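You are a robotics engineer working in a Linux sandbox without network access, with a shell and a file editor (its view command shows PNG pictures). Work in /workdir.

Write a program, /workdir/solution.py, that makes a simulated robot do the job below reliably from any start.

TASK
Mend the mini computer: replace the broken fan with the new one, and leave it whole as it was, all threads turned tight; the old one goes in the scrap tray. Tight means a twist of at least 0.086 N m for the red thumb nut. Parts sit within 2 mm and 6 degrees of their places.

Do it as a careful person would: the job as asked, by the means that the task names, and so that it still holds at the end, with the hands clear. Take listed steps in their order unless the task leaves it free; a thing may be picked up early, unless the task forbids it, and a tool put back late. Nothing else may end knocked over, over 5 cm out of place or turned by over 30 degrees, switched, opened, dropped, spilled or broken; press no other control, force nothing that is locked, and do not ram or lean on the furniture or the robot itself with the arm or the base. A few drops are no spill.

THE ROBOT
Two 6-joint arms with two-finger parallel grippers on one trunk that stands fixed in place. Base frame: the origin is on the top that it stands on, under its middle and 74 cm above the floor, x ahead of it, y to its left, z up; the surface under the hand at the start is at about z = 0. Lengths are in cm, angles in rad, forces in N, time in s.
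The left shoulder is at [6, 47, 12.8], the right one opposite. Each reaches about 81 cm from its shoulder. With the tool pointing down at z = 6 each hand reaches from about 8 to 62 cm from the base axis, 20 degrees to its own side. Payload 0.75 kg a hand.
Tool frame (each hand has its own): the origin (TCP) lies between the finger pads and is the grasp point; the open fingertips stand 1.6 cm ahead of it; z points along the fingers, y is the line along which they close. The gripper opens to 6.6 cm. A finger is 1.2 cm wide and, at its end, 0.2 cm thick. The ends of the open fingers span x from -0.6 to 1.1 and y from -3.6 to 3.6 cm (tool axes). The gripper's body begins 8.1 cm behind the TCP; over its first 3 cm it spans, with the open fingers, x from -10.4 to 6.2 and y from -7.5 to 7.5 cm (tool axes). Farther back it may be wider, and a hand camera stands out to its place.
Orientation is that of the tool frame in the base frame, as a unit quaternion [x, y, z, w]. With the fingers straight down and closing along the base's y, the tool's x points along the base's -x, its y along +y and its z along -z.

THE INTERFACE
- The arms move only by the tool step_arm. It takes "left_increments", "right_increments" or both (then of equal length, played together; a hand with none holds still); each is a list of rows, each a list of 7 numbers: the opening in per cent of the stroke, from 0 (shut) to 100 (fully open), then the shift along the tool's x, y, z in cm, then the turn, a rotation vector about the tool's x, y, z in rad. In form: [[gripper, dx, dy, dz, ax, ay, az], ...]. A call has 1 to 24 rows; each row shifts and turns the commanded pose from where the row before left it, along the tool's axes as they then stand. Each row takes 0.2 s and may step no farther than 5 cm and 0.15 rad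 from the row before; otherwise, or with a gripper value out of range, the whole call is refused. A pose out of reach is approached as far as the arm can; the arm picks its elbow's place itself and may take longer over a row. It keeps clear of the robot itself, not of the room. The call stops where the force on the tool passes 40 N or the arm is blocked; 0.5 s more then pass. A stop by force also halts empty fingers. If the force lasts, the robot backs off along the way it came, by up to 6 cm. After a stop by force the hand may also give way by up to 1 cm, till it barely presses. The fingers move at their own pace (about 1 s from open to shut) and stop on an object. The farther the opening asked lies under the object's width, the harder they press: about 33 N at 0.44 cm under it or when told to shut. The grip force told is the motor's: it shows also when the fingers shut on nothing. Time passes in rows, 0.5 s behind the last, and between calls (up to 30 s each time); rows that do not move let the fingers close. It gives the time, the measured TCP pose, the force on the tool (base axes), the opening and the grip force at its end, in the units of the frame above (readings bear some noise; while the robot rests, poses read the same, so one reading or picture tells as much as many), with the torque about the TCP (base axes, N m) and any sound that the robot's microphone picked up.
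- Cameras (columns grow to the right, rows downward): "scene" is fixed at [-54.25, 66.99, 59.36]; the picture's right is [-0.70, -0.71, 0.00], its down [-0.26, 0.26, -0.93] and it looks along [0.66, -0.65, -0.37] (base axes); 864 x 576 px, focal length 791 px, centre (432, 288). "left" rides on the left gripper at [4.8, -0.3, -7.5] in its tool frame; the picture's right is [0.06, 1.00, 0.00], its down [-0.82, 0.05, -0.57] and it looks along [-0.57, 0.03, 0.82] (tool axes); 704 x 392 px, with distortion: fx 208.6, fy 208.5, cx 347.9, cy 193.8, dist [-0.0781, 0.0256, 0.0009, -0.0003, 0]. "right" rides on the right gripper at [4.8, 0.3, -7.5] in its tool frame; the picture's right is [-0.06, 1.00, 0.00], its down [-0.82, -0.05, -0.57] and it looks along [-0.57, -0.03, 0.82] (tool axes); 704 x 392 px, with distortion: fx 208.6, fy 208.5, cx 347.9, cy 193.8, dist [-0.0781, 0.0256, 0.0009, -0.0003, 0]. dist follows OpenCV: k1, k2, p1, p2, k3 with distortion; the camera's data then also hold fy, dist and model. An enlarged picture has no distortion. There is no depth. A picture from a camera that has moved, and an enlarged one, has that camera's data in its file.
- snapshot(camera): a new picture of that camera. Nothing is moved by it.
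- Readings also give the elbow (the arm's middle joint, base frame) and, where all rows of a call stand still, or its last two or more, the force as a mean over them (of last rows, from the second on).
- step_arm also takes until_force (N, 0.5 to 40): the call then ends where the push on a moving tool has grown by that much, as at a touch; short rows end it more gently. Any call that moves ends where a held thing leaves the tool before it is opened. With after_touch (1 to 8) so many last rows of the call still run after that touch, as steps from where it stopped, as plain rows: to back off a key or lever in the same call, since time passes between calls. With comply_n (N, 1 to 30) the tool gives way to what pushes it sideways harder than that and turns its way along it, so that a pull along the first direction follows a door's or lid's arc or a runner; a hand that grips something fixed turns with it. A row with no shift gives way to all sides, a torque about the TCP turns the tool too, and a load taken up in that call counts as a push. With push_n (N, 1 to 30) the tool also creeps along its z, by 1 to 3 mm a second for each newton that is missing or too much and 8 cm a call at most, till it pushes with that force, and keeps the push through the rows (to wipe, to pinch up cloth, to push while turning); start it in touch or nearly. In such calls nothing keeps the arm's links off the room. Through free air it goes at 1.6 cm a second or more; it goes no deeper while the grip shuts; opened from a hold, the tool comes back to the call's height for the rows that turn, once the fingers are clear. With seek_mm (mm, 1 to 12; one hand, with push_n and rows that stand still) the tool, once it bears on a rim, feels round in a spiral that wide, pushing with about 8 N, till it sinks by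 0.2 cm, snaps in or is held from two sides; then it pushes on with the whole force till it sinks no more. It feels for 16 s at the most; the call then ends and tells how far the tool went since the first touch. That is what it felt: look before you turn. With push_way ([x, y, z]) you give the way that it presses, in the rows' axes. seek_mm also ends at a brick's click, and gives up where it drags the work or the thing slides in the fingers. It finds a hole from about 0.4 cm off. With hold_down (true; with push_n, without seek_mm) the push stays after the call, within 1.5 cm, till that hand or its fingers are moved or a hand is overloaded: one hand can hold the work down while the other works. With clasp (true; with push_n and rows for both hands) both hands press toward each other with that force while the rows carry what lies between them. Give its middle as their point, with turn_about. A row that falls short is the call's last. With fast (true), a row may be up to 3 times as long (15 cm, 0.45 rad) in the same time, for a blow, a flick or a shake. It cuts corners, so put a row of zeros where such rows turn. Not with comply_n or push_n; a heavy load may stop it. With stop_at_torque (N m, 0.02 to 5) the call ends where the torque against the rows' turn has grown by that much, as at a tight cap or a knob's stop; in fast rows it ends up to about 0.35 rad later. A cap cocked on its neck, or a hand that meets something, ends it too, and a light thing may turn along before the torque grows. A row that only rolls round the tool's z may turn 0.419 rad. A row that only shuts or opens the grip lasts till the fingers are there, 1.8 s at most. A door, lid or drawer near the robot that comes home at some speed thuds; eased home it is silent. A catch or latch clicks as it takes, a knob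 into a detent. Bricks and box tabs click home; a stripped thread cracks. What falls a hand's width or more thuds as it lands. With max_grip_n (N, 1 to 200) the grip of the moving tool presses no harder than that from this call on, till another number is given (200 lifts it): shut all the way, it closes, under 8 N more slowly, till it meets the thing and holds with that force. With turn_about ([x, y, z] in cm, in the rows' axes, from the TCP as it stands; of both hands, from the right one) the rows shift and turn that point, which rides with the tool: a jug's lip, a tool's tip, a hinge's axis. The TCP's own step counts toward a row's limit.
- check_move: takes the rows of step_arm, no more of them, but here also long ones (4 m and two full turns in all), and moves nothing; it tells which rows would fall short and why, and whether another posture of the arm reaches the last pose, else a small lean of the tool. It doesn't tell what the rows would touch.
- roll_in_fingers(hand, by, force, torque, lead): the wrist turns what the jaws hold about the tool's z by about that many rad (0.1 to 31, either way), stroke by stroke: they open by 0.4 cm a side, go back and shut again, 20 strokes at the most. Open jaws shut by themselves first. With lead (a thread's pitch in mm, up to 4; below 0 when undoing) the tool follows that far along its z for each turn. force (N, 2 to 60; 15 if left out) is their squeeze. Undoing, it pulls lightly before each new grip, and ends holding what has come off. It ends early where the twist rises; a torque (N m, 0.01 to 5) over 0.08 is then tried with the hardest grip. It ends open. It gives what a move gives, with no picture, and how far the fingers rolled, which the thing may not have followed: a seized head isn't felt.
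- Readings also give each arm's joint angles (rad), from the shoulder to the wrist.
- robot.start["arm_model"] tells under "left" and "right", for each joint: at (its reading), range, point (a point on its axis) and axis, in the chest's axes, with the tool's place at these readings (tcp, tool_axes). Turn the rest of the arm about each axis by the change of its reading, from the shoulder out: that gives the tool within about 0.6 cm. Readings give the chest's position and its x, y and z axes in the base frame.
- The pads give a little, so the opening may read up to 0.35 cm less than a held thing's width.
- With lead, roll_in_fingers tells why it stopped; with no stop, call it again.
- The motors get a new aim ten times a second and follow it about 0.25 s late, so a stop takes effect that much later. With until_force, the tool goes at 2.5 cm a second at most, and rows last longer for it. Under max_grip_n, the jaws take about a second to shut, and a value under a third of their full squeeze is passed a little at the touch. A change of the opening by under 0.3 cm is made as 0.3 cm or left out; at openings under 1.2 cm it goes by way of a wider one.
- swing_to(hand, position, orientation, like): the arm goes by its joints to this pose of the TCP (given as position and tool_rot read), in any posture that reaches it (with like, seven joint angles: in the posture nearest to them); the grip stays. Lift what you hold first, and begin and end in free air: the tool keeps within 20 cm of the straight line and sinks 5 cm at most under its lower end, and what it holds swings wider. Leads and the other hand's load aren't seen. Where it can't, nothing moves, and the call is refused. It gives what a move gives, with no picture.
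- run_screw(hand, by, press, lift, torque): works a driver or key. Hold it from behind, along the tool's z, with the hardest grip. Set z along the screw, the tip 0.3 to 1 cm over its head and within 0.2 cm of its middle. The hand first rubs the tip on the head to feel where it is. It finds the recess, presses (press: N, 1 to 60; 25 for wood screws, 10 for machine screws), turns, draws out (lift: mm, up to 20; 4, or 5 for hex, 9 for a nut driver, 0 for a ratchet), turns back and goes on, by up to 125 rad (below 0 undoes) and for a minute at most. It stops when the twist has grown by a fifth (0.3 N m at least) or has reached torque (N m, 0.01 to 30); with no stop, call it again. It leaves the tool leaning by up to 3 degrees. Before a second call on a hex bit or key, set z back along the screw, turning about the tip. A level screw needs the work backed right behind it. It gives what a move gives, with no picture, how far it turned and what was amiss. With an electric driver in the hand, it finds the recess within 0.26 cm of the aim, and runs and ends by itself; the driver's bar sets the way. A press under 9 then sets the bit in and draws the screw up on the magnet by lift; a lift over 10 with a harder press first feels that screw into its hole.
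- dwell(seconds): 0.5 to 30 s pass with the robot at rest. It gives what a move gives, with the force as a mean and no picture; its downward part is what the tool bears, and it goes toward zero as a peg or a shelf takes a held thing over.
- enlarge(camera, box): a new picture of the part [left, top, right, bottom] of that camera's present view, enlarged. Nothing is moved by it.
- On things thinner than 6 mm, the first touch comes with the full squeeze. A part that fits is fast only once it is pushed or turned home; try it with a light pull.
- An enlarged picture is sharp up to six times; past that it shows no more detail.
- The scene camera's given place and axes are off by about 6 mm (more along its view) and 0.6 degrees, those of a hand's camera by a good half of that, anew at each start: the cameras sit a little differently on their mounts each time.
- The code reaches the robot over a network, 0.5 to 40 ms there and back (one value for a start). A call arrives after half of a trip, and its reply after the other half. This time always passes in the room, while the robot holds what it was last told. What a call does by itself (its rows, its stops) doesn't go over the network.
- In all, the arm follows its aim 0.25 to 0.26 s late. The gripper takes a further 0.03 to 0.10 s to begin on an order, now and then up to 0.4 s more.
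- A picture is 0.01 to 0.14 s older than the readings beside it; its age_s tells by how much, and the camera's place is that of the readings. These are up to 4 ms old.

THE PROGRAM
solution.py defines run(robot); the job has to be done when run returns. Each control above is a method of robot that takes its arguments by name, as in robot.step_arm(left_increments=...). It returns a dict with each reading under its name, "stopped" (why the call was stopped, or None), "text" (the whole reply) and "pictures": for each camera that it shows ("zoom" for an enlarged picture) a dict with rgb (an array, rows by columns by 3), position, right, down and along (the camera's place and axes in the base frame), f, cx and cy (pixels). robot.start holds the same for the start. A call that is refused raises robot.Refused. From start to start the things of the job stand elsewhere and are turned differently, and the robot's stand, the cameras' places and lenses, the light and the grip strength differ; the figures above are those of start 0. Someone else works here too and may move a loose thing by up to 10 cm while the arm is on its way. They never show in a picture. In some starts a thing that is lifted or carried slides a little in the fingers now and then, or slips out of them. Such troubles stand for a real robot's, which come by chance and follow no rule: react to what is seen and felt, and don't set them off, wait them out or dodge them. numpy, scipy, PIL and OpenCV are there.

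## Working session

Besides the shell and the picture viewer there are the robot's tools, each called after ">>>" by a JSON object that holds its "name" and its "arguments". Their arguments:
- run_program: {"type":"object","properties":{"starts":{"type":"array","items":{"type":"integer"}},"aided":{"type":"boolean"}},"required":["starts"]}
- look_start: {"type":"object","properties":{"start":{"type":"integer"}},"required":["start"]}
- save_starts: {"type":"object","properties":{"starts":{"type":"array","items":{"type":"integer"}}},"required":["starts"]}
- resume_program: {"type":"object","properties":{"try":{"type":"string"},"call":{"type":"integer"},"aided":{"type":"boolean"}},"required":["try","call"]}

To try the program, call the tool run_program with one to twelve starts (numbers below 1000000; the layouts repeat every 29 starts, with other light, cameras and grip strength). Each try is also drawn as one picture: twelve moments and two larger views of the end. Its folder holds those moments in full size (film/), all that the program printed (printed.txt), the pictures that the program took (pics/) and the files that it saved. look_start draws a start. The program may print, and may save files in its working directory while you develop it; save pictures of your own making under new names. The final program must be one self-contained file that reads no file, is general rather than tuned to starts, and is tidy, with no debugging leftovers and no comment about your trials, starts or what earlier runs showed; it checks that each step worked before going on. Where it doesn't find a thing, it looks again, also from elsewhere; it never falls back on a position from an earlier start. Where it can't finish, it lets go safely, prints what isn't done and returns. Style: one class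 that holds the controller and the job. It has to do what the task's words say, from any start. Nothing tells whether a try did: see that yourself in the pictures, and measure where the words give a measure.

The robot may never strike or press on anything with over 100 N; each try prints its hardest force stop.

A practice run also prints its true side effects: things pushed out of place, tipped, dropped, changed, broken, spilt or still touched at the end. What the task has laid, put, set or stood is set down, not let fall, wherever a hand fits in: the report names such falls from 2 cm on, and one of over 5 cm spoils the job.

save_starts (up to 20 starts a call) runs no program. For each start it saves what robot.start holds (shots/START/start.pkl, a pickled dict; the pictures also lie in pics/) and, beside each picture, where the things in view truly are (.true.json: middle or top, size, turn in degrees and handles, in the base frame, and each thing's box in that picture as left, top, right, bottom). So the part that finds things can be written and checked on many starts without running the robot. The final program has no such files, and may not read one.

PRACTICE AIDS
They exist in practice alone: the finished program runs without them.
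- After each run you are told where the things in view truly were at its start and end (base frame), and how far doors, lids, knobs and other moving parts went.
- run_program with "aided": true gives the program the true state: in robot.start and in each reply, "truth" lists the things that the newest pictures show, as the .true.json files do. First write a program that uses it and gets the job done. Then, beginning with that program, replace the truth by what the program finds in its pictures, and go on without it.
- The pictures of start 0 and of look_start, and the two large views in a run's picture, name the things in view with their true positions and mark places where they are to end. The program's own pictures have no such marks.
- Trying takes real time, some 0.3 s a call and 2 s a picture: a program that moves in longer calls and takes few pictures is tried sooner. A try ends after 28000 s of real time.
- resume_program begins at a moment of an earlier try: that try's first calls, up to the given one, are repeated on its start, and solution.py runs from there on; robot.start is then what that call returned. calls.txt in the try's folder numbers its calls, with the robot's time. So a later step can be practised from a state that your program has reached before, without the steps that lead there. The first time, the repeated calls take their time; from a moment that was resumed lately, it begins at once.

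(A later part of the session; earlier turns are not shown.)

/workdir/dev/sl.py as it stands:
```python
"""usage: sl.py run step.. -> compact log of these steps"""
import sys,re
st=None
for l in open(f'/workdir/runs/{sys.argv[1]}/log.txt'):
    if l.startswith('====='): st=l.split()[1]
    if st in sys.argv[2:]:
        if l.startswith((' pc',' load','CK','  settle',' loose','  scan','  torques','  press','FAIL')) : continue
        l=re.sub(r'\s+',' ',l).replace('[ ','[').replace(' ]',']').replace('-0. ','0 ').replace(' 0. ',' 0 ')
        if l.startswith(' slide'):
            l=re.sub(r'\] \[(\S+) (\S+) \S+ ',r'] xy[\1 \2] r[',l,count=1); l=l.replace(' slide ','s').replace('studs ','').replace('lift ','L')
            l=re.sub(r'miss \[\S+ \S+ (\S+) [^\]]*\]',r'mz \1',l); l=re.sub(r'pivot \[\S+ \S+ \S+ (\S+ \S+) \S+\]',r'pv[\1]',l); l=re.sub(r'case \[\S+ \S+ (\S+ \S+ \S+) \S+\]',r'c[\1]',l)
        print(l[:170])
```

```bash
cd /workdir; for s in 30 34 35 36 39 40 41 44 45 46 53 56; do echo -n "$s: "; grep -E "^  settle" runs/039_start$s/log.txt | awk '{n+=$2; if($2>=8)b=b" "$2} END{printf "%d settles, mean %.1f, long:%s", NR, n/NR, b}'; grep -E "^  friction" runs/039_start$s/log.txt | awk '{printf "  f%s",$2}'; echo -n "  dips: "; grep -c dipped runs/039_start$s/log.txt; done; grep -E "^  settle (8|9|1[0-9]|20)" runs/039_start40/log.txt | tr '\n' ' '; echo;  grep -h dipped runs/039_start*/log.txt | tr -d '[],' | awk '{ if (NF==5) {if ($4>-1.5) print} else if ($4>-0.6 && $7>-0.6) print}'; python3 dev/sl.py 039_start34 5 7| cut -c1-120 | grep -E -B3 -A3 "Trouble| down"
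```

```text
30: 55 settles, mean 2.1, long: 8  f0.071  f0.074  dips: 6
34: 54 settles, mean 3.3, long: 8 11 10 8  f0.06  f0.065  dips: 5
35: 55 settles, mean 3.3, long: 8 8 10 8 11  f0.058  f0.054  dips: 5
36: 69 settles, mean 2.6, long: 10 8  f0.06  f0.062  dips: 6
39: 70 settles, mean 2.4, long: 8  f0.049  f0.073  f0.079  dips: 7
40: 75 settles, mean 3.8, long: 8 13 11 13 8 8 20 20 8 8  f0.056  f0.067  dips: 7
41: 57 settles, mean 2.2, long: 12  f0.053  f0.05  dips: 6
44: 59 settles, mean 2.8, long: 8 10 8 10  f0.06  f0.085  dips: 5
45: 52 settles, mean 2.8, long: 8  f0.06  f0.054  dips: 5
46: 54 settles, mean 2.1, long: 8 8  f0.058  f0.059  dips: 5
53: 69 settles, mean 3.4, long: 8 16 20 12 8 20  f0.062  f0.061  dips: 8
56: 51 settles, mean 2.1, long:  f0.063  f0.042  dips: 5
  settle 8 [-0.1 -1.1  1.9 -0.  -0.1 -0.1]   settle 13 [-0.5  0.5  0.3 -0.2 -0.1  0. ]   settle 11 [ 0.5 -0.1 -0.4  0.  -0.1 -0. ]   settle 13 [ 0.1 -0.1 -1.9  0.1 -0.5 -0. ]   settle 8 [-0.1  1.3  1.4 -0.1 -0.3 -0. ]   settle 8 [ 1.1 -0.  -1.8  0.1  0.4  0.1]   settle 20 [-1.4  1.3 -5.5 -0.  -0.4  0.1]   settle 20 [-1.1 -0.   0.8 -0.   0.1  0.1]   settle 8 [ 0.1 -0.7 -2.5 -0.   0.1 -0. ]   settle 8 [-0.8 -0.1  4.9 -0.1 -0.4  0. ] 
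  dipped 2.6 -0.3 0.5 2.7 -0.4 0.8 8.6
  dipped 0.9 1.5 0.4 2.03
  dipped -0.0 -0.5 -0.6 -0.04
  dipped 0.2 1.1 0.6 4.3
  dipped -1.0 0.9 0.5 2.28
  dipped 1.0 1.5 0.0 1.1 1.5 0.1 5.56
  dipped 0.1 0.6 0.6 7.83
  dipped 0.6 0.4 0.9 0.6
s35.7 L-19.59 [8.31 8.46] xy[-0.4 -0.3] r[1. -1.1 0.2] mz 3.7 pv[0.2 -0.3] c[0.3 -0.1 0] 
s35.7 L-19.16 [8.43 8.57] xy[-0.3 -0.5] r[1.1 -1. -0.2] mz 3. pv[0.3 -0.3] c[0.1 -0.1 0] 
s6.6 L-4.69 [12.59 12.27] xy[-6.6 -2.7] r[-0.6 4.1 -0.1] mz -36.7 pv[0.2 -0.4] c[-0.2 -0.1 -0.1] 
 down [-2. -1.3 2.1 -0.5 0.6 -0.] 10.62 
===== 7 fit the filter 
 shut 4.93 33.0 [20.5 -0.8 17.4] 
 dipped [[-0.8, -0.9, -1.8], [-0.9, -0.8, -1.7]] 0.92 
--
s-10.9 L5.21 [7.55 7.77] xy[0.2 0.2] r[0.8 -2.3 0.1] mz -0.5 pv[0.1 -1.] c[0.2 0.1 0] 
s-7.6 L5.94 [6.72 6.89] xy[0.2 0.1] r[0.8 -1.6 0.1] mz 4.2 pv[0.1 -1.2] c[0.2 0.1 0] 
 plate 213 0.97 [0.2 0 1.4 1. -1.6 0.1] 
Trouble: the dust filter is not home 
 plate 215 0.97 [0.5 0.1 1.4 0.9 -1.4 0.1] 
 plate 217 0.95 [0.6 0.2 1.3 0.7 -1.4 0.1] 
 shut 4.93 33.1 [-12.9 0.3 17.9] 
```

```bash
cd /workdir; ls; ls dev dev/old | head -100; wc dev/*.py
```

```text
dev
m1.png
m2.png
p3a.txt
p3b.txt
pics
runs
shots
solution.py
start0
summ.py
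dev:
T2.npy
Ts.pkl
a1.py
a2.py
a3.py
a4.py
a5.py
a6.py
a7.py
b1.py
b2.py
b3.py
b4.py
b5.py
b6.py
b7.py
both.py
c1.py
c2.py
c3.py
c4.py
c5.py
ctl.py
e1.py
e2.py
e3.py
e4.py
f1.py
f2.py
g1.py
g10.py
g2.py
g3.py
g4.py
g5.py
g6.py
g7.py
g7b.py
g8.py
g9.py
geo.py
harness.py
job.py
kin.py
lag.py
mk.py
mont.py
off.py
old
p1.py
p2.py
p3.py
p4.py
s2.py
see.py
sl.py
sub.py
things.py
v.py
vis0.py
x.py
x1.py
x10.py
x11.py
x12.py
x13.py
x14.py
x2.py
x3.py
x4.py
x5.py
x6.py
x7.py
x8.py
x9.py
y1.py
y2.py

dev/old:
ctl.py
geo.py
harness.py
job.py
mk.py
things.py
v32
v34
v39
    17     69   1056 dev/a1.py
    22     50   1286 dev/a2.py
    42     98   2618 dev/a3.py
    16     43   1028 dev/a4.py
     8     40    630 dev/a5.py
    11     28    627 dev/a6.py
    52    183   3776 dev/a7.py
     8     16    333 dev/b1.py
    18     57    927 dev/b2.py
    22     56   1126 dev/b3.py
    26     72   1281 dev/b4.py
    26    107   1912 dev/b5.py
    16     44    904 dev/b6.py
    10     41    774 dev/b7.py
    32    107   1795 dev/both.py
     9     26    364 dev/c1.py
     8     33    661 dev/c2.py
    17     43    886 dev/c3.py
     8     24    380 dev/c4.py
     9     31    629 dev/c5.py
   250   1715  13882 dev/ctl.py
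    32     96   1623 dev/e1.py
    32    106   1713 dev/e2.py
    30     85   1596 dev/e3.py
    11     34    894 dev/e4.py
    18     50   1024 dev/f1.py
    20     81   1376 dev/f2.py
    13     50    828 dev/g1.py
    14     59    898 dev/g10.py
    28     74   1433 dev/g2.py
    23     77   1288 dev/g3.py
    15     48    986 dev/g4.py
     8     23    300 dev/g5.py
    12     58    980 dev/g6.py
    15     49    837 dev/g7.py
    25     80   1373 dev/g7b.py
    13     31    551 dev/g8.py
    12     45    668 dev/g9.py
   402   2529  17057 dev/geo.py
    50    173   2508 dev/harness.py
   517   2929  26652 dev/job.py
    32     82   1362 dev/kin.py
     8     22    471 dev/lag.py
    16     53    927 dev/mk.py
     8     37    585 dev/mont.py
    51    157   2838 dev/off.py
    22     75   1540 dev/p1.py
    23     77   1569 dev/p2.py
    20     60   1213 dev/p3.py
    20     98   1295 dev/p4.py
    23    113   1240 dev/s2.py
   309   2220  18735 dev/see.py
    12     82    826 dev/sl.py
     4     18    293 dev/sub.py
    74    584   4157 dev/things.py
     7     19    340 dev/v.py
    59    136   3101 dev/vis0.py
    93    240   4858 dev/x.py
    42     82   2139 dev/x1.py
    42    123   2102 dev/x10.py
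    30     58   1380 dev/x11.py
    58    125   2910 dev/x12.py
    58    130   2987 dev/x13.py
    61    133   3063 dev/x14.py
    31     87   1700 dev/x2.py
    24     65   1297 dev/x3.py
    17     41    895 dev/x4.py
    51    110   2541 dev/x5.py
    40     82   1766 dev/x6.py
    23     84   1500 dev/x7.py
    43    117   2472 dev/x8.py
    73    185   3379 dev/x9.py
    20     76    908 dev/y1.py
    11     18    533 dev/y2.py
  3322  15149 178382 total
```

```bash
cd /workdir; cat dev/geo.py dev/things.py dev/ctl.py
```

```text
"""Replace the fan of the mini computer.

Lengths are in cm, angles in rad.  A pose is a 4 x 4 matrix.  A thing's own frame has its origin
in the middle of its underside.
"""
from contextlib import suppress
from itertools import product, takewhile
from types import SimpleNamespace

import cv2
import numpy as np
from scipy.optimize import least_squares
from scipy.spatial.transform import Rotation


# ---------------------------------------------------------------- poses

def pose(shift=(0, 0, 0), turn=(0, 0, 0)):
    """Pose from a position and a rotation vector."""
    T = np.eye(4)
    T[:3, :3] = Rotation.from_rotvec(turn).as_matrix()
    T[:3, 3] = shift
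    return T


def level(x, y, z, yaw=0.0):
    return pose((x, y, z), (0, 0, yaw))


def inv(T):
    out = np.eye(4)
    out[:3, :3] = T[:3, :3].T
    out[:3, 3] = -T[:3, :3].T @ T[:3, 3]
    return out


def apply(T, points):
    return np.asarray(points, float) @ T[:3, :3].T + T[:3, 3]


def turn_of(T):
    return Rotation.from_matrix(T[:3, :3]).as_rotvec()


def yaw_of(T):
    return np.arctan2(T[1, 0], T[0, 0])


def tilt_of(T):
    return np.arccos(min(1.0, T[2, 2]))


def twist(T):
    """Position and rotation vector of a pose, as six numbers."""
    return np.r_[T[:3, 3], turn_of(T)]


def nudge(T, step):
    return T @ pose(step[:3], step[3:])


def wrap(angle, period=2 * np.pi):
    return (angle + period / 2) % period - period / 2


def flat(T, z=0.0):
    """The level pose at that height which lies nearest to T."""
    return level(T[0, 3], T[1, 3], z, yaw_of(T))


def righted(T, height):
    """The level pose that shares with T the point at that height on its axis."""
    return level(*apply(T, (0, 0, height)), yaw_of(T)) @ level(0, 0, -height)


DOWN = pose(turn=(0, np.pi, 0))       # fingers down, camera looking along +x


# ---------------------------------------------------------------- kinematics

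JOINTS = [0, 1, 3, 4, 5, 6]           # the readings that belong to real joints
STIFFNESS = np.array([43, 265, 227, 78, 37, 10.4])     # of the joints, N m per rad


def forward(arm, q):
    """Tool pose and Jacobian at the joint angles q."""
    R, t, axes, points = np.eye(3), np.zeros(3), [], []
    turns = Rotation.from_rotvec(arm.axes * (q - arm.zero)[:, None]).as_matrix()
    for axis, point, turn in zip(arm.axes, arm.points, turns):
        axes.append(R @ axis)
        points.append(R @ point + t)
        t = t + R @ (point - turn @ point)
        R = R @ turn
    T = np.eye(4)
    T[:3, :3], T[:3, 3] = R, t
    T = T @ arm.tool
    return T, np.vstack([np.cross(axes, T[:3, 3] - np.array(points)).T, np.transpose(axes)])


def inverse(arm, goal, q):
    """Joint angles near q that give the tool pose, or None."""
    q = np.array(q, float)
    for _ in range(60):
        T, jacobian = forward(arm, q)
        miss = np.r_[goal[:3, 3] - T[:3, 3], turn_of(goal @ inv(T))]
        if np.abs(miss).max() < 1e-6:
            return q
        step = np.linalg.lstsq(jacobian, miss, rcond=None)[0]
        q += step * min(1.0, 0.3 / np.abs(step).max())
    return None


def give(arm, q, point):
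    """How far the joints, and a point on the tool, give way to one newton that pushes it upward."""
    T, jacobian = forward(arm, q)
    lever = jacobian[2] + np.cross(jacobian[3:].T, point - T[:3, 3])[:, 2]
    turns = lever / 100 / STIFFNESS
    return turns, lever @ turns


# ---------------------------------------------------------------- outlines and solids
# An outline is an array of edge points: position, tangent and the normal of the face that must
# be turned to the camera for the point to show.

UP = (0, 0, 1)


def line(a, b, n, face=UP):
    a, b = np.array(a, float), np.array(b, float)
    along = (np.arange(n) + 0.5) / n
    return np.c_[a + np.outer(along, b - a), np.tile(np.r_[(b - a) / np.linalg.norm(b - a), face], (n, 1))]


def ring(x, y, z, radius, n, side=0):
    """A level circle; side is 1 for the foot of an outer wall and -1 for that of an inner wall."""
    a = (np.arange(n) + 0.5) / n * 2 * np.pi
    c, s, o = np.cos(a), np.sin(a), np.zeros(n)
    return np.c_[x + radius * c, y + radius * s, o + z, -s, c, o, side * c, side * s, o + (side == 0)]


def rectangle(half_x, half_y, z, corner, n):
    return np.vstack([side for s in (1, -1) for side in (
        line((s * half_x, corner - half_y, z), (s * half_x, half_y - corner, z), n),
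        line((corner - half_x, s * half_y, z), (half_x - corner, s * half_y, z), n))])


def moved(T, outline):
    R = T[:3, :3].T
    return np.c_[apply(T, outline[:, :3]), outline[:, 3:6] @ R, outline[:, 6:] @ R]


def fourfold(*outlines):
    return np.vstack([moved(level(0, 0, 0, k * np.pi / 2), o) for k in range(4) for o in outlines])


def block(half_x, half_y, low, high):
    return np.array([(x, y, z) for x in (-half_x, half_x) for y in (-half_y, half_y) for z in (low, high)])


def drum(x, y, radius, low, high):
    return np.vstack([ring(x, y, z, radius, 16)[:, :3] for z in (low, high)])


def room(points, blocks):
    """Each point's distance from the nearest of the blocks, given as (pose, corner points)."""
    gaps = []
    for frame, solid in blocks:
        local = apply(inv(frame), points)
        gaps.append(np.linalg.norm(local - np.clip(local, solid.min(0), solid.max(0)), axis=-1))
    return np.min(gaps, 0)


# ---------------------------------------------------------------- the hand

TIP = 1.6                             # fingertips ahead of the TCP
TIP_NEAR, TIP_FAR, TIP_THICK = 0.871, -0.132, 0.155
PAD = (TIP_NEAR + TIP_FAR) / 2        # the pads' middle, along the tool's x


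def finger_outline(width):
    parts = []
    for s in (1, -1):
        near, far = np.array([TIP_NEAR, s * width / 2, TIP]), np.array([TIP_FAR, s * width / 2, TIP])
        back = near + (0, s * TIP_THICK, 0)
        up_back, up_far = np.array([0.182, s * 0.509, -1]), np.array([-0.349, s * 0.098, -1])
        face = (1, 0, -1)
        parts += [line(0.9 * near + 0.1 * far, 0.1 * near + 0.9 * far, 20, face),
                  line(back + 0.08 * up_back, back + 0.9 * up_back, 20, face),
                  line(far + 0.1 * up_far, far + 2.0 * up_far, 20, face)]
    return np.vstack(parts)


def finger_solids(width):
    """Corner points of convex solids that cover what the fingers hide from the hand camera."""
    solids = []
    for s in (1, -1):
        y = width / 2
        tip = [(TIP_NEAR, y, TIP), (TIP_FAR, y, TIP), (TIP_NEAR, y + TIP_THICK, TIP),
               (1.8, y + 2.7, -3.4), (-2.6, y + 0.6, -5.4), (1.9, y + 0.5, -4.0)]
        root = [(2.85, y + 0.5, -4.2), (2.85, y + 3.6, -4.2), (-2.6, y + 0.6, -5.4),
                (2.0, y + 6.0, -6.0), (2.0, y + 0.5, -7.0)]
        solids += [np.array(tip) * (1, s, 1), np.array(root) * (1, s, 1)]
    return solids


def hand_solids(opening):
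    """Blocks that cover the hand: the fingers in slices, their rail, the camera, a bracket, the wrist."""
    spans = [(max(TIP_FAR - 0.35 * back, -2.6), min(TIP_NEAR + 0.18 * back, 2.6),
              min(opening / 2 + TIP_THICK + 0.51 * back, 7.5), TIP - back, TIP - back + 0.5)
             for back in np.arange(0.5, 10.1, 0.5)]
    spans += [(-2.6, 2.6, 7.5, -11.1, -7.7), (2.6, 6.2, 1.3, -9.5, -6.8),
              (-11.3, -2.6, 2.2, -13.5, -9.3), (-3.8, 3.8, 3.8, -22.0, -11.1)]
    return [block((near - far) / 2, half, low, high) + ((near + far) / 2, 0, 0)
            for far, near, half, low, high in spans]


def hand_points(opening):
    """Points spread through the hand, at most 1.5 cm apart."""
    grids = [np.meshgrid(*(np.linspace(low, high, int((high - low) / 1.5) + 2)
                           for low, high in zip(solid.min(0), solid.max(0)))) for solid in hand_solids(opening)]
    return np.vstack([np.reshape(grid, (3, -1)).T for grid in grids])


def pressing(point, bearing, roll, back):
    """Pose of the tool that leans on a point along a bearing (back = 0) or is on its way there (up to 1)."""
    return (level(0, 0, 8 * back) @ level(*point, bearing) @ pose(turn=(0, -1.08 - 0.17 * back, 0))
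            @ DOWN @ level(0, 0, 0, roll) @ pose((-TIP_NEAR, 0, -TIP - 9 * back)))


# ---------------------------------------------------------------- pictures

def project(pic, points):
    """Pixels of points that are given in the camera's frame."""
    u = points[..., :2] / np.maximum(points[..., 2:], 0.05)
    if pic.get('dist') is not None:
        k1, k2, p1, p2, k3 = pic['dist']
        x, y = u[..., 0], u[..., 1]
        r2 = np.minimum(x * x + y * y, 6.0)
        s = 1 + r2 * (k1 + r2 * (k2 + r2 * k3))
        u = np.stack([x * s + 2 * p1 * x * y + p2 * (r2 + 2 * x * x),
                      y * s + 2 * p2 * x * y + p1 * (r2 + 2 * y * y)], -1)
    return u * (pic['f'], pic.get('fy', pic['f'])) + (pic['cx'] - 0.5, pic['cy'] - 0.5)


def view_of(pic, camera, solids=()):
    """A picture made ready for edge finding; solids (camera frame) hide what lies behind them."""
    rgb = np.asarray(pic['rgb'])
    view = SimpleNamespace(pic=pic, camera=camera, rgb=rgb, free=np.ones(rgb.shape[:2], np.uint8))
    view.smooth = cv2.GaussianBlur(np.sqrt(rgb.astype(np.float32) * 255 + 255), (0, 0), 0.8)
    view.free[:3] = view.free[-3:] = view.free[:, :3] = view.free[:, -3:] = 0
    return hiding(view, solids)


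def hiding(view, solids):
    """The same view with more solids (camera frame) masked out."""
    free = view.free.copy()
    for solid in solids:
        hull = cv2.convexHull(np.clip(project(view.pic, solid), -20000, 20000).round().astype(np.int32))
        cv2.fillConvexPoly(free, hull, 0)
        cv2.polylines(free, [hull], True, 0, 7)
    return SimpleNamespace(**{**vars(view), 'free': free})


def showing(view, outline, T):
    """The points of an outline that the view shows, with the thing at T in the camera's frame."""
    seen = moved(T, outline)
    u = project(view.pic, seen[:, :3]).round().astype(int)
    h, w = view.free.shape
    ok = (seen[:, 2] > 1) & (u >= 0).all(1) & (u[:, 0] < w) & (u[:, 1] < h)
    ok &= (seen[:, :3] * seen[:, 6:]).sum(1) < -0.06 * np.linalg.norm(seen[:, :3], axis=1)
    ok[ok] = view.free[u[ok, 1], u[ok, 0]] > 0
    return outline[ok]


def nearest_edges(view, outline, T, reach):
    """Search across each outline point for a picture edge: its pixel, the normal, and if found."""
    u = project(view.pic, apply(T, outline[:, :3]))
    along = project(view.pic, apply(T, outline[:, :3] + 0.01 * outline[:, 3:6])) - u
    along /= np.linalg.norm(along, axis=1, keepdims=True) + 1e-12
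    normal = np.c_[along[:, 1], -along[:, 0]]
    steps = np.arange(-reach - 1, reach + 1.01, 0.5)
    grid = (u[:, None, None] + steps[None, :, None, None] * normal[:, None, None]
            + np.array([-1.5, 0, 1.5])[None, None, :, None] * along[:, None, None])
    grid = grid.astype(np.float32).reshape(len(u), -1, 2)
    strip = cv2.remap(view.smooth, grid[..., 0], grid[..., 1], cv2.INTER_LINEAR, borderMode=cv2.BORDER_REPLICATE)
    strip = strip.reshape(len(u), len(steps), 3, 3).mean(2)
    slope = np.linalg.norm(strip[:, 2:] - strip[:, :-2], axis=2)
    steps, inner = steps[1:-1], slope[:, 1:-1]
    peaks = (inner >= slope[:, 2:]) & (inner > slope[:, :-2]) & (inner > 2.0)
    merit = peaks * np.sqrt(inner) * np.exp(-0.5 * (steps[1:-1] / (0.7 * reach)) ** 2)
    k, i = merit.argmax(1) + 1, np.arange(len(u))
    a, b, c = slope[i, k - 1], slope[i, k], slope[i, k + 1]
    offset = steps[k] + 0.25 * np.clip((a - c) / np.minimum(a - 2 * b + c, -1e-9), -1, 1)
    return u + offset[:, None] * normal, normal, merit.max(1) > 0


def fit(view, outline, start, spread, reaches=(6, 4, 3, 2, 2)):
    """Fit a thing's pose (camera frame) to the picture's edges.

    spread tells how far the pose may lie from start, along and about the thing's own axes.
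    Gives the pose and the share of the visible outline that lies on edges.
    """
    T, prior = start, np.diag(1 / np.square(spread))
    for reach in reaches:
        seen = showing(view, outline, T)
        if len(seen) < 12:
            return T, 0.0
        points = seen[:, :3]
        edge, normal, found = nearest_edges(view, seen, T, reach)
        for _ in range(3):
            u = project(view.pic, apply(T, points))
            miss = ((edge - u) * normal).sum(1)
            slopes = np.stack([((project(view.pic, apply(nudge(T, d), points)) - u) * normal).sum(1)
                               for d in np.eye(6) * 1e-4], 1) * 1e4
            weight = found / (1 + (miss / (0.25 * reach)) ** 2) / (0.5 * reach) ** 2
            T = nudge(T, np.linalg.solve(slopes.T @ (slopes * weight[:, None]) + prior,
                                         slopes.T @ (weight * miss) - prior @ twist(inv(start) @ T)))
    return T, float(np.mean(found & (np.abs(miss) < 0.8)))


def from_above(view, frame, half, cell):
    """The picture laid out on a square of the xy plane of frame, and which cells it shows."""
    g = np.arange(-half, half + cell / 2, cell)
    x, y = np.meshgrid(g, g)
    points = apply(inv(view.camera) @ frame, np.stack([x, y, 0 * x], -1))
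    u = project(view.pic, points).astype(np.float32)
    blur = 0.4 * cell * view.pic['f'] / max(np.median(points[..., 2]), 5.0)
    smooth = cv2.GaussianBlur(view.smooth, (0, 0), blur) if blur > 0.8 else view.smooth
    shown = cv2.remap(view.free, u[..., 0], u[..., 1], cv2.INTER_NEAREST) * (points[..., 2] > 1)
    return cv2.remap(smooth, u[..., 0], u[..., 1], cv2.INTER_LINEAR, borderMode=cv2.BORDER_REPLICATE), shown


def tinted(image, hue):
    """Which pixels of a smoothed picture are strongly coloured in that hue (degrees)."""
    hsv = cv2.cvtColor(np.square(image / 256), cv2.COLOR_RGB2HSV)
    return (np.abs(wrap(hsv[..., 0] - hue, 360)) < 18) & (hsv[..., 1] > 0.4)


def matches(view, model, frame, reach, yaws, cell, count, apart):
    """Poses on the plane of frame where the model's top edges lie on picture edges, the best first."""
    outline = model.parts[0][0]
    top = outline[(outline[:, 2] > model.height - 0.2) & (outline[:, 8] > 0.5)]
    size = int(np.ceil(np.hypot(top[:, 0], top[:, 1]).max() / cell)) + 1
    steps = int(np.ceil(reach / cell))
    image, shown = from_above(view, frame @ level(0, 0, model.height), (size + steps) * cell, cell)
    gx, gy = (cv2.Sobel(image, cv2.CV_32F, *d, scale=1 / 8) for d in ((1, 0), (0, 1)))
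    gain = shown / ((gx * gx + gy * gy).sum(2) + 9.0)
    field = np.dstack([(gx * gx - gy * gy).sum(2) * gain, 2 * (gx * gy).sum(2) * gain]).astype(np.float32)
    field = cv2.GaussianBlur(field, (0, 0), 0.7)
    scores = []
    for yaw in yaws:
        turned = moved(level(0, 0, 0, yaw), top)
        col, row = (turned[:, :2] / cell + size).round().astype(int).T
        tx, ty = turned[:, 3], turned[:, 4]
        stencil = np.zeros((2 * size + 1, 2 * size + 1, 2), np.float32)
        np.add.at(stencil, (row, col), np.c_[ty * ty - tx * tx, -2 * tx * ty] / len(top))
        scores.append(cv2.matchTemplate(field, stencil, cv2.TM_CCORR))
    best, which = np.max(scores, 0), np.argmax(scores, 0)
< truncated lines 359-456 >
... where it sits in the computer's frame, and astray that it
    has to be looked for.  A plate is taken to bind on one stud, till it shows otherwise."""
    return SimpleNamespace(name=name, shapes=shapes, **shapes[0], stud=stud, binding=STUDS[0],
                           pose=None, place=None, astray=False)


def new_plate(name, outline, height, bite, hue=None):
    return new_thing(name, new_shape(outline, block(HALF, HALF, 0, height), np.pi / 2, hue, bite=bite))


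def new_nut(stud):
    standing = new_shape(NUT, drum(0, 0, NUT_RADIUS, 0, NUT_HEIGHT), 0.0, 0, 0.05, 0.72, TWELFTHS)
    lying = new_shape(LYING_NUT, block(NUT_HEIGHT / 2, NUT_RADIUS, 0, 2 * NUT_RADIUS), np.pi, 0, 0.05, 1.2,
                      (0, np.pi), lying=True)
    return new_thing('thumb nut', standing, lying, stud=stud)


def grip_on(thing, yaw, near=(0, 0, 0)):
    """The tool's pose in the frame of a thing that it takes, with the pads toward the point near."""
    ahead = 0.8 * np.dot((np.cos(yaw), np.sin(yaw), 0), near) + PAD
    return level(0, 0, thing.height - thing.bite + TIP, yaw) @ DOWN @ pose((-ahead, 0, 0))


MOUNTS = {'left': pose((4.8, -0.29, -7.43), np.radians((-28.07, -26.42, 83.60))),
          'right': pose((4.8, 0.29, -7.43), np.radians((-26.90, -28.50, 90.23)))}
MAST = [(np.eye(4), block(5, 5, 0, 6)), (np.eye(4), block(3, 3, 0, 60))]
DITHER = np.array([0.016, 0.026, -0.021, 0.031, 0.023, 0.039])     # beyond each joint's friction
REACH = 59.5                          # from shoulder to wrist, with the elbow still bent a little
WRIST = (0, 0, -20)                   # in the tool's frame
ROLL = 2.9                            # how far the wrist is rolled either way
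FULL_OPEN = 6.6
CLEAR = 13.0                          # at this height the tool passes over everything with its load
HOLD_FORCE = 32.0                     # of the hand that holds the computer down
HUNT = 0.08 * np.array([(0, 0), (0, 0), (-1, 0), (0, 1), (0, -1), (1, 0), (-1.3, 1.3), (-1.3, -1.3), (-2, 0)])


class Mender:
    """Works both arms.  The worker does all the work on the computer; the helper holds it down and
    carries what lies beyond the worker's reach.  A step that goes wrong raises RuntimeError."""

    def __init__(self, robot):
        self.robot = robot
        self.now = robot.start
        self.arms = [self.new_arm(hand) for hand in ('left', 'right')]
        self.worker, self.helper = self.arms
        self.scene = SimpleNamespace(hand='scene', doubt=0.02, held=None, turn=np.eye(4))
        self.pc, self.lost = None, False      # the computer's pose, and whether it has to be looked for
        self.fixtures = list(MAST)
        self.way_back = []            # the helper's aims on its way to pressing on the computer
        self.tray = new_thing('scrap tray', new_shape(TRAY, block(5.5, 6.5, 0, 2.8), np.pi, hue=46, cell=0.12))
        self.old_fan = new_plate('broken fan', FAN, 1.5, 1.1)
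        self.new_fan = new_plate('new fan', FAN, 1.5, 1.1, hue=18)
        self.filter = new_plate('dust filter', FILTER, 0.6, 0.42, hue=215)
        self.guard = new_plate('finger guard', GUARD, 0.5, 0.34)
        self.nuts = [new_nut(stud) for stud in STUDS]
        self.things = [self.old_fan, self.new_fan, self.filter, self.guard, *self.nuts, self.tray]
        for thing in (self.old_fan, self.filter, self.guard, *self.nuts):
            thing.place = self.seat(thing)

    def new_arm(self, hand):
        """An arm's model and state.  aim is the joint angles that the last command stands for, offset the
        error of their readings, hold the pose of the held thing in the hand, and pc the computer's pose
        as this arm has measured it."""
        model, chest = self.now['arm_model'][hand], np.array(self.now['chest position'])
        tool = pose(model['tcp'] + chest, Rotation.from_matrix(np.transpose(model['tool_axes'])).as_rotvec())
        axes, points = np.array(model['axis'])[JOINTS], np.array(model['point'])[JOINTS] + chest
        signs = np.r_[np.ones(5), -np.sign(axes[5] @ tool[:3, 2])]      # so that both wrists roll the same way
        axes[5], points[5] = -tool[:3, 2], tool[:3, 3]
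        arm = SimpleNamespace(
            hand=hand, signs=signs, zero=signs * np.array(model['at'])[JOINTS], points=points,
            axes=axes / np.linalg.norm(axes, axis=1, keepdims=True), tool=tool, shoulder=np.r_[points[0, :2], chest[2]],
            offset=np.zeros(6), mount=MOUNTS[hand], doubt=0.08, opening=FULL_OPEN,
            held=None, hold=None, parked=False, pc=None)
        arm.aim = self.joints(arm)
        return arm

    def other(self, arm):
        return self.helper if arm is self.worker else self.worker

    # ------------------------------------------------------------ readings
    def joints(self, arm):
        """Joint angles as read, taken from the pose reading, which is the finer one."""
        rough = arm.signs * np.array(self.now[arm.hand + '_joint angles'])[JOINTS]
        read = pose(self.now[arm.hand + '_position'], Rotation.from_quat(self.now[arm.hand + '_tool_rot']).as_rotvec())
        fine = inverse(arm, read, rough)
        return rough if fine is None else fine

    def tool(self, arm):
        return forward(arm, self.joints(arm) + arm.offset)[0]

    def width(self, arm):
        return self.now[arm.hand + '_gripper_width']

    def lift(self, arm):
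        """The upward force on the tool."""
        return self.now.get(arm.hand + '_mean force', self.now[arm.hand + '_ft_force'])[2]

    # ------------------------------------------------------------ motion
    def play(self, arm, path, **options):
        """Lead the aim through joint angles, one row each."""
        rows = []
        for q in path:
            step = twist(inv(forward(arm, arm.aim)[0]) @ forward(arm, q)[0])
            most = 0.41 if np.abs(step[:5]).max() < 1e-7 else 0.14
            pieces = int(max(np.linalg.norm(step[:3]) / 4.5, np.abs(q - arm.aim).max() / 0.41,
                             np.linalg.norm(step[3:]) / most)) + 1
            places = [forward(arm, arm.aim + (q - arm.aim) * k / pieces)[0] for k in range(pieces + 1)]
            rows += [[100 * arm.opening / FULL_OPEN, *twist(inv(a) @ b).round(6).tolist()]
                     for a, b in zip(places, places[1:])]
            arm.aim = np.array(q)
        for first in range(0, len(rows), 24):
            self.now = self.robot.step_arm(**{arm.hand + '_increments': rows[first:first + 24]}, **options)
            if self.now['stopped'] or 'out of reach' in self.now['text']:
                print('CUT', self.now['stopped'], [l for l in self.now['text'].split('\n') if 'out of reach' in l])  #D
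                arm.aim = self.joints(arm)
                raise RuntimeError(f"the {arm.hand} arm stopped: {self.now['stopped'] or 'out of reach'}")

    def glide(self, arm, end, rows, **options):
        """Lead the aim evenly to those joint angles and let the arm catch up."""
        self.play(arm, [arm.aim + (end - arm.aim) * min(1, (k + 1) / rows) for k in range(rows + 2)], **options)

    def aimed(self, arm):
        """The true pose of the tool that the aim stands for."""
        return forward(arm, arm.aim + arm.offset)[0]

    def aim_for(self, arm, goal, near=None):
        """The aim that brings the tool to a true pose."""
        q = inverse(arm, goal, (arm.aim if near is None else near) + arm.offset)
        if q is None:
            raise RuntimeError('a place is out of reach')
        return q - arm.offset

    def move(self, arm, goal, stride=2.5):
        """Go along a straight line to a true pose, rolling the way that the wrist's range allows."""
        start = self.aimed(arm)
        shift, turn = goal[:3, 3] - start[:3, 3], turn_of(inv(start) @ goal)
        n = int(max(np.linalg.norm(shift) / 2, np.linalg.norm(turn) / 0.3)) + 1
        knots = [arm.aim]
        for s in np.arange(1, n + 1) / n:
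            knots.append(self.aim_for(arm, pose(shift * s) @ start @ pose(turn=turn * s), knots[-1]))
        knots = np.array(knots)
        unwind = np.clip(wrap(knots[-1, 5]), -3.0, 3.0) - knots[-1, 5]
        knots[:, 5] += np.linspace(0, unwind, n + 1)
        rows = int(max(np.linalg.norm(shift) / stride, np.linalg.norm(turn + (0, 0, unwind)) / 0.13)) + 1
        at = np.arange(1, rows + 3) / rows * n
        self.play(arm, np.transpose([np.interp(at, np.arange(n + 1), k) for k in knots.T]))

    def swing(self, arm, q):
        """Go to an aim joint by joint, as is needed to bend the wrist over to its other side."""
        T = forward(arm, q)[0]
        self.now = self.robot.swing_to(hand=arm.hand, position=T[:3, 3].tolist(),
                                       like=np.insert(arm.signs * q, 2, 0).tolist(),
                                       orientation=Rotation.from_matrix(T[:3, :3]).as_quat().tolist())
        arm.aim = q
        if self.now['stopped'] or np.abs(self.joints(arm) - q).max() > 0.3:
            print('SWING', q, self.joints(arm), self.now['stopped'])  #D
            arm.aim = self.joints(arm)
            raise RuntimeError(f'the {arm.hand} arm did not swing round')

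    def shake(self, arm, end, size=1.0, rows=21):
        """Take the aim to end under a dying dither, which leaves no joint held off by its friction."""
        start = arm.aim
        self.play(arm, [start + (end - start) * min(1, (k + 1) / 6) + DITHER * size * (-1) ** k * (1 - k / rows)
                        for k in range(rows)] + [end] * 3)

    def settle(self, arm, goal, within=0.1, height=0.2, tries=8):
        """Bring the tool to a true pose, that closely sideways and in height.  What the joints fall short
        of the aim is taken into the aim, so that the next command makes up for it."""
        for n in range(tries):
            self.shake(arm, self.aim_for(arm, goal))
            arm.aim = arm.aim + (self.joints(arm) - arm.aim) * max(0.8 / (n + 1), 0.25)
            miss = twist(inv(goal) @ self.tool(arm))
            blocked = n > 2 and np.linalg.norm(miss[:3]) > 0.7
            if blocked or np.linalg.norm(miss * (1, 1, 0, 2, 2, 2)) < within and abs(miss[2]) < height:
                break
        print('  settle', n + 1, (miss * MM).round(1))  #D
        if np.linalg.norm(miss[:3]) > 0.5:
            raise RuntimeError(f'the {arm.hand} hand does not get to its place')

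    def lowered(self, arm, depth):
        """The aim lowered by the shoulder alone, which disturbs the tool's place sideways the least."""
        return arm.aim - depth / forward(arm, arm.aim)[1][2, 1] * np.eye(6)[1]

    def dip(self, arm, depth):
        self.glide(arm, self.lowered(arm, depth), int(abs(depth) / 0.15) + 1)

    def relax(self, arm):
        """Stop pushing or pulling."""
        self.glide(arm, self.joints(arm), 3)

    def roll(self, arm, end, stride=0.4):
        self.glide(arm, np.r_[arm.aim[:5], end], int(abs(end - arm.aim[5]) / stride) + 1)

    def jaws(self, arm, opening, **options):
        arm.opening = opening
        self.play(arm, [arm.aim] * 3, **options)

    # ------------------------------------------------------------ getting about
    def bearing(self, arm, T):
        """The direction in which a place lies from the arm's shoulder."""
        return np.arctan2(*(T[:3, 3] - arm.shoulder)[1::-1])

    def distance(self, arm, T):
        return np.hypot(*(T[:3, 3] - arm.shoulder)[:2])

    def roll_for(self, arm, goal):
        """How far the wrist is rolled with the tool pointing down at that pose."""
        return abs(wrap(yaw_of(goal @ DOWN) - self.bearing(arm, goal)))

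    def excess(self, arm, goal):
        """By how much a pose lies too far out, as a level shift."""
        wrist = apply(goal, WRIST) - arm.shoulder
        return wrist * (1, 1, 0) * max(0.0, 1 - np.sqrt(max(REACH ** 2 - wrist[2] ** 2, 0)) / np.hypot(*wrist[:2]))

    def drawn_in(self, arm, goal):
        return pose(-self.excess(arm, goal)) @ goal

    def rise(self, arm, height):
        """Go straight up to that height at least, from where the joints really are."""
        arm.aim = np.clip(arm.aim, self.joints(arm) - DITHER / 2, self.joints(arm) + DITHER / 2)
        here = self.aimed(arm)
        if here[2, 3] < height - 0.3:
            self.move(arm, self.drawn_in(arm, level(0, 0, height - here[2, 3]) @ here), 1.0)

    def travel(self, arm, goal):
        """Go to a pose over the things on the table and round the mast, the other arm out of the way."""
        self.park(self.other(arm))
        arm.parked = False
        self.cross(arm, goal)

    def cross(self, arm, goal):
        self.rise(arm, CLEAR)
        above = self.drawn_in(arm, level(0, 0, max(0.0, CLEAR - goal[2, 3])) @ goal)
        here = self.aimed(arm)
        way = above[:3, 3] - here[:3, 3]
        share = -here[:2, 3] @ way[:2] / (way[:2] @ way[:2] + 1e-9)
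        nearest = here[:3, 3] + share * way
        if 0.1 < share < 0.9 and np.hypot(*nearest[:2]) < 15:
            nearest[:2] *= 16 / np.hypot(*nearest[:2])
            self.move(arm, self.drawn_in(arm, level(*nearest, self.bearing(arm, pose(nearest))) @ DOWN))
        self.move(arm, above)
        if goal[2, 3] < CLEAR:
            self.move(arm, self.drawn_in(arm, goal), 1.0)

    def park(self, arm):
        if not arm.parked:
            self.cross(arm, level(28, 0.85 * arm.shoulder[1], 28) @ DOWN)
            arm.parked = True

    def obstacles(self, but=None):
        loose = [(thing.pose, thing.solid) for thing in self.things if thing.pose is not None and thing is not but]
        return [(self.pc, CASE_SOLID), (self.pc, STACK_SOLID)] + self.fixtures + loose

    def ease(self, arm, goal, but=None):
        """How good a tool pose is: the more room it has, and the less roll and stretch it needs."""
        gap, roll = room(apply(goal, hand_points(FULL_OPEN)), self.obstacles(but)).min(), self.roll_for(arm, goal)
        return min(gap, 2.5) - 0.25 * roll - 9 * (roll > 2.75) - 3 * np.linalg.norm(self.excess(arm, level(0, 0, 4) @ goal))

    def free_spot(self, shared):
        """A bare place on the robot's side of the table, which both arms reach if it is to be shared."""
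        spots = np.array([(x, y, 1.0) for x in np.arange(0, 24, 0.5) for y in np.arange(-40, 40, 0.5)])
        near, far = (np.hypot(*(spots - arm.shoulder)[:, :2].T) for arm in (self.worker, self.helper))
        stretch = np.maximum(near, far) if shared else near
        gap = room(spots, self.obstacles())
        merit = (3 * np.minimum(gap, 5.5) + 0.7 * np.minimum(gap, 8.5) - 0.5 * np.maximum(16 - np.hypot(*spots[:, :2].T), 0)
                 - 2 * np.maximum(22 - np.minimum(near, far), 0) - 0.5 * np.maximum(spots[:, 0] - 19, 0)
                 - 0.1 * np.maximum(stretch - 40, 0) - np.maximum(stretch - 54, 0) - 9 * np.maximum(stretch - 56.4, 0)
                 - 0.03 * np.hypot(*(spots - self.pc[:3, 3])[:, :2].T))
        if not shared:
            merit -= 0.5 * np.maximum(self.distance(self.helper, self.pc) + 5 - far, 0)
        return level(*spots[merit.argmax(), :2], 0)
```

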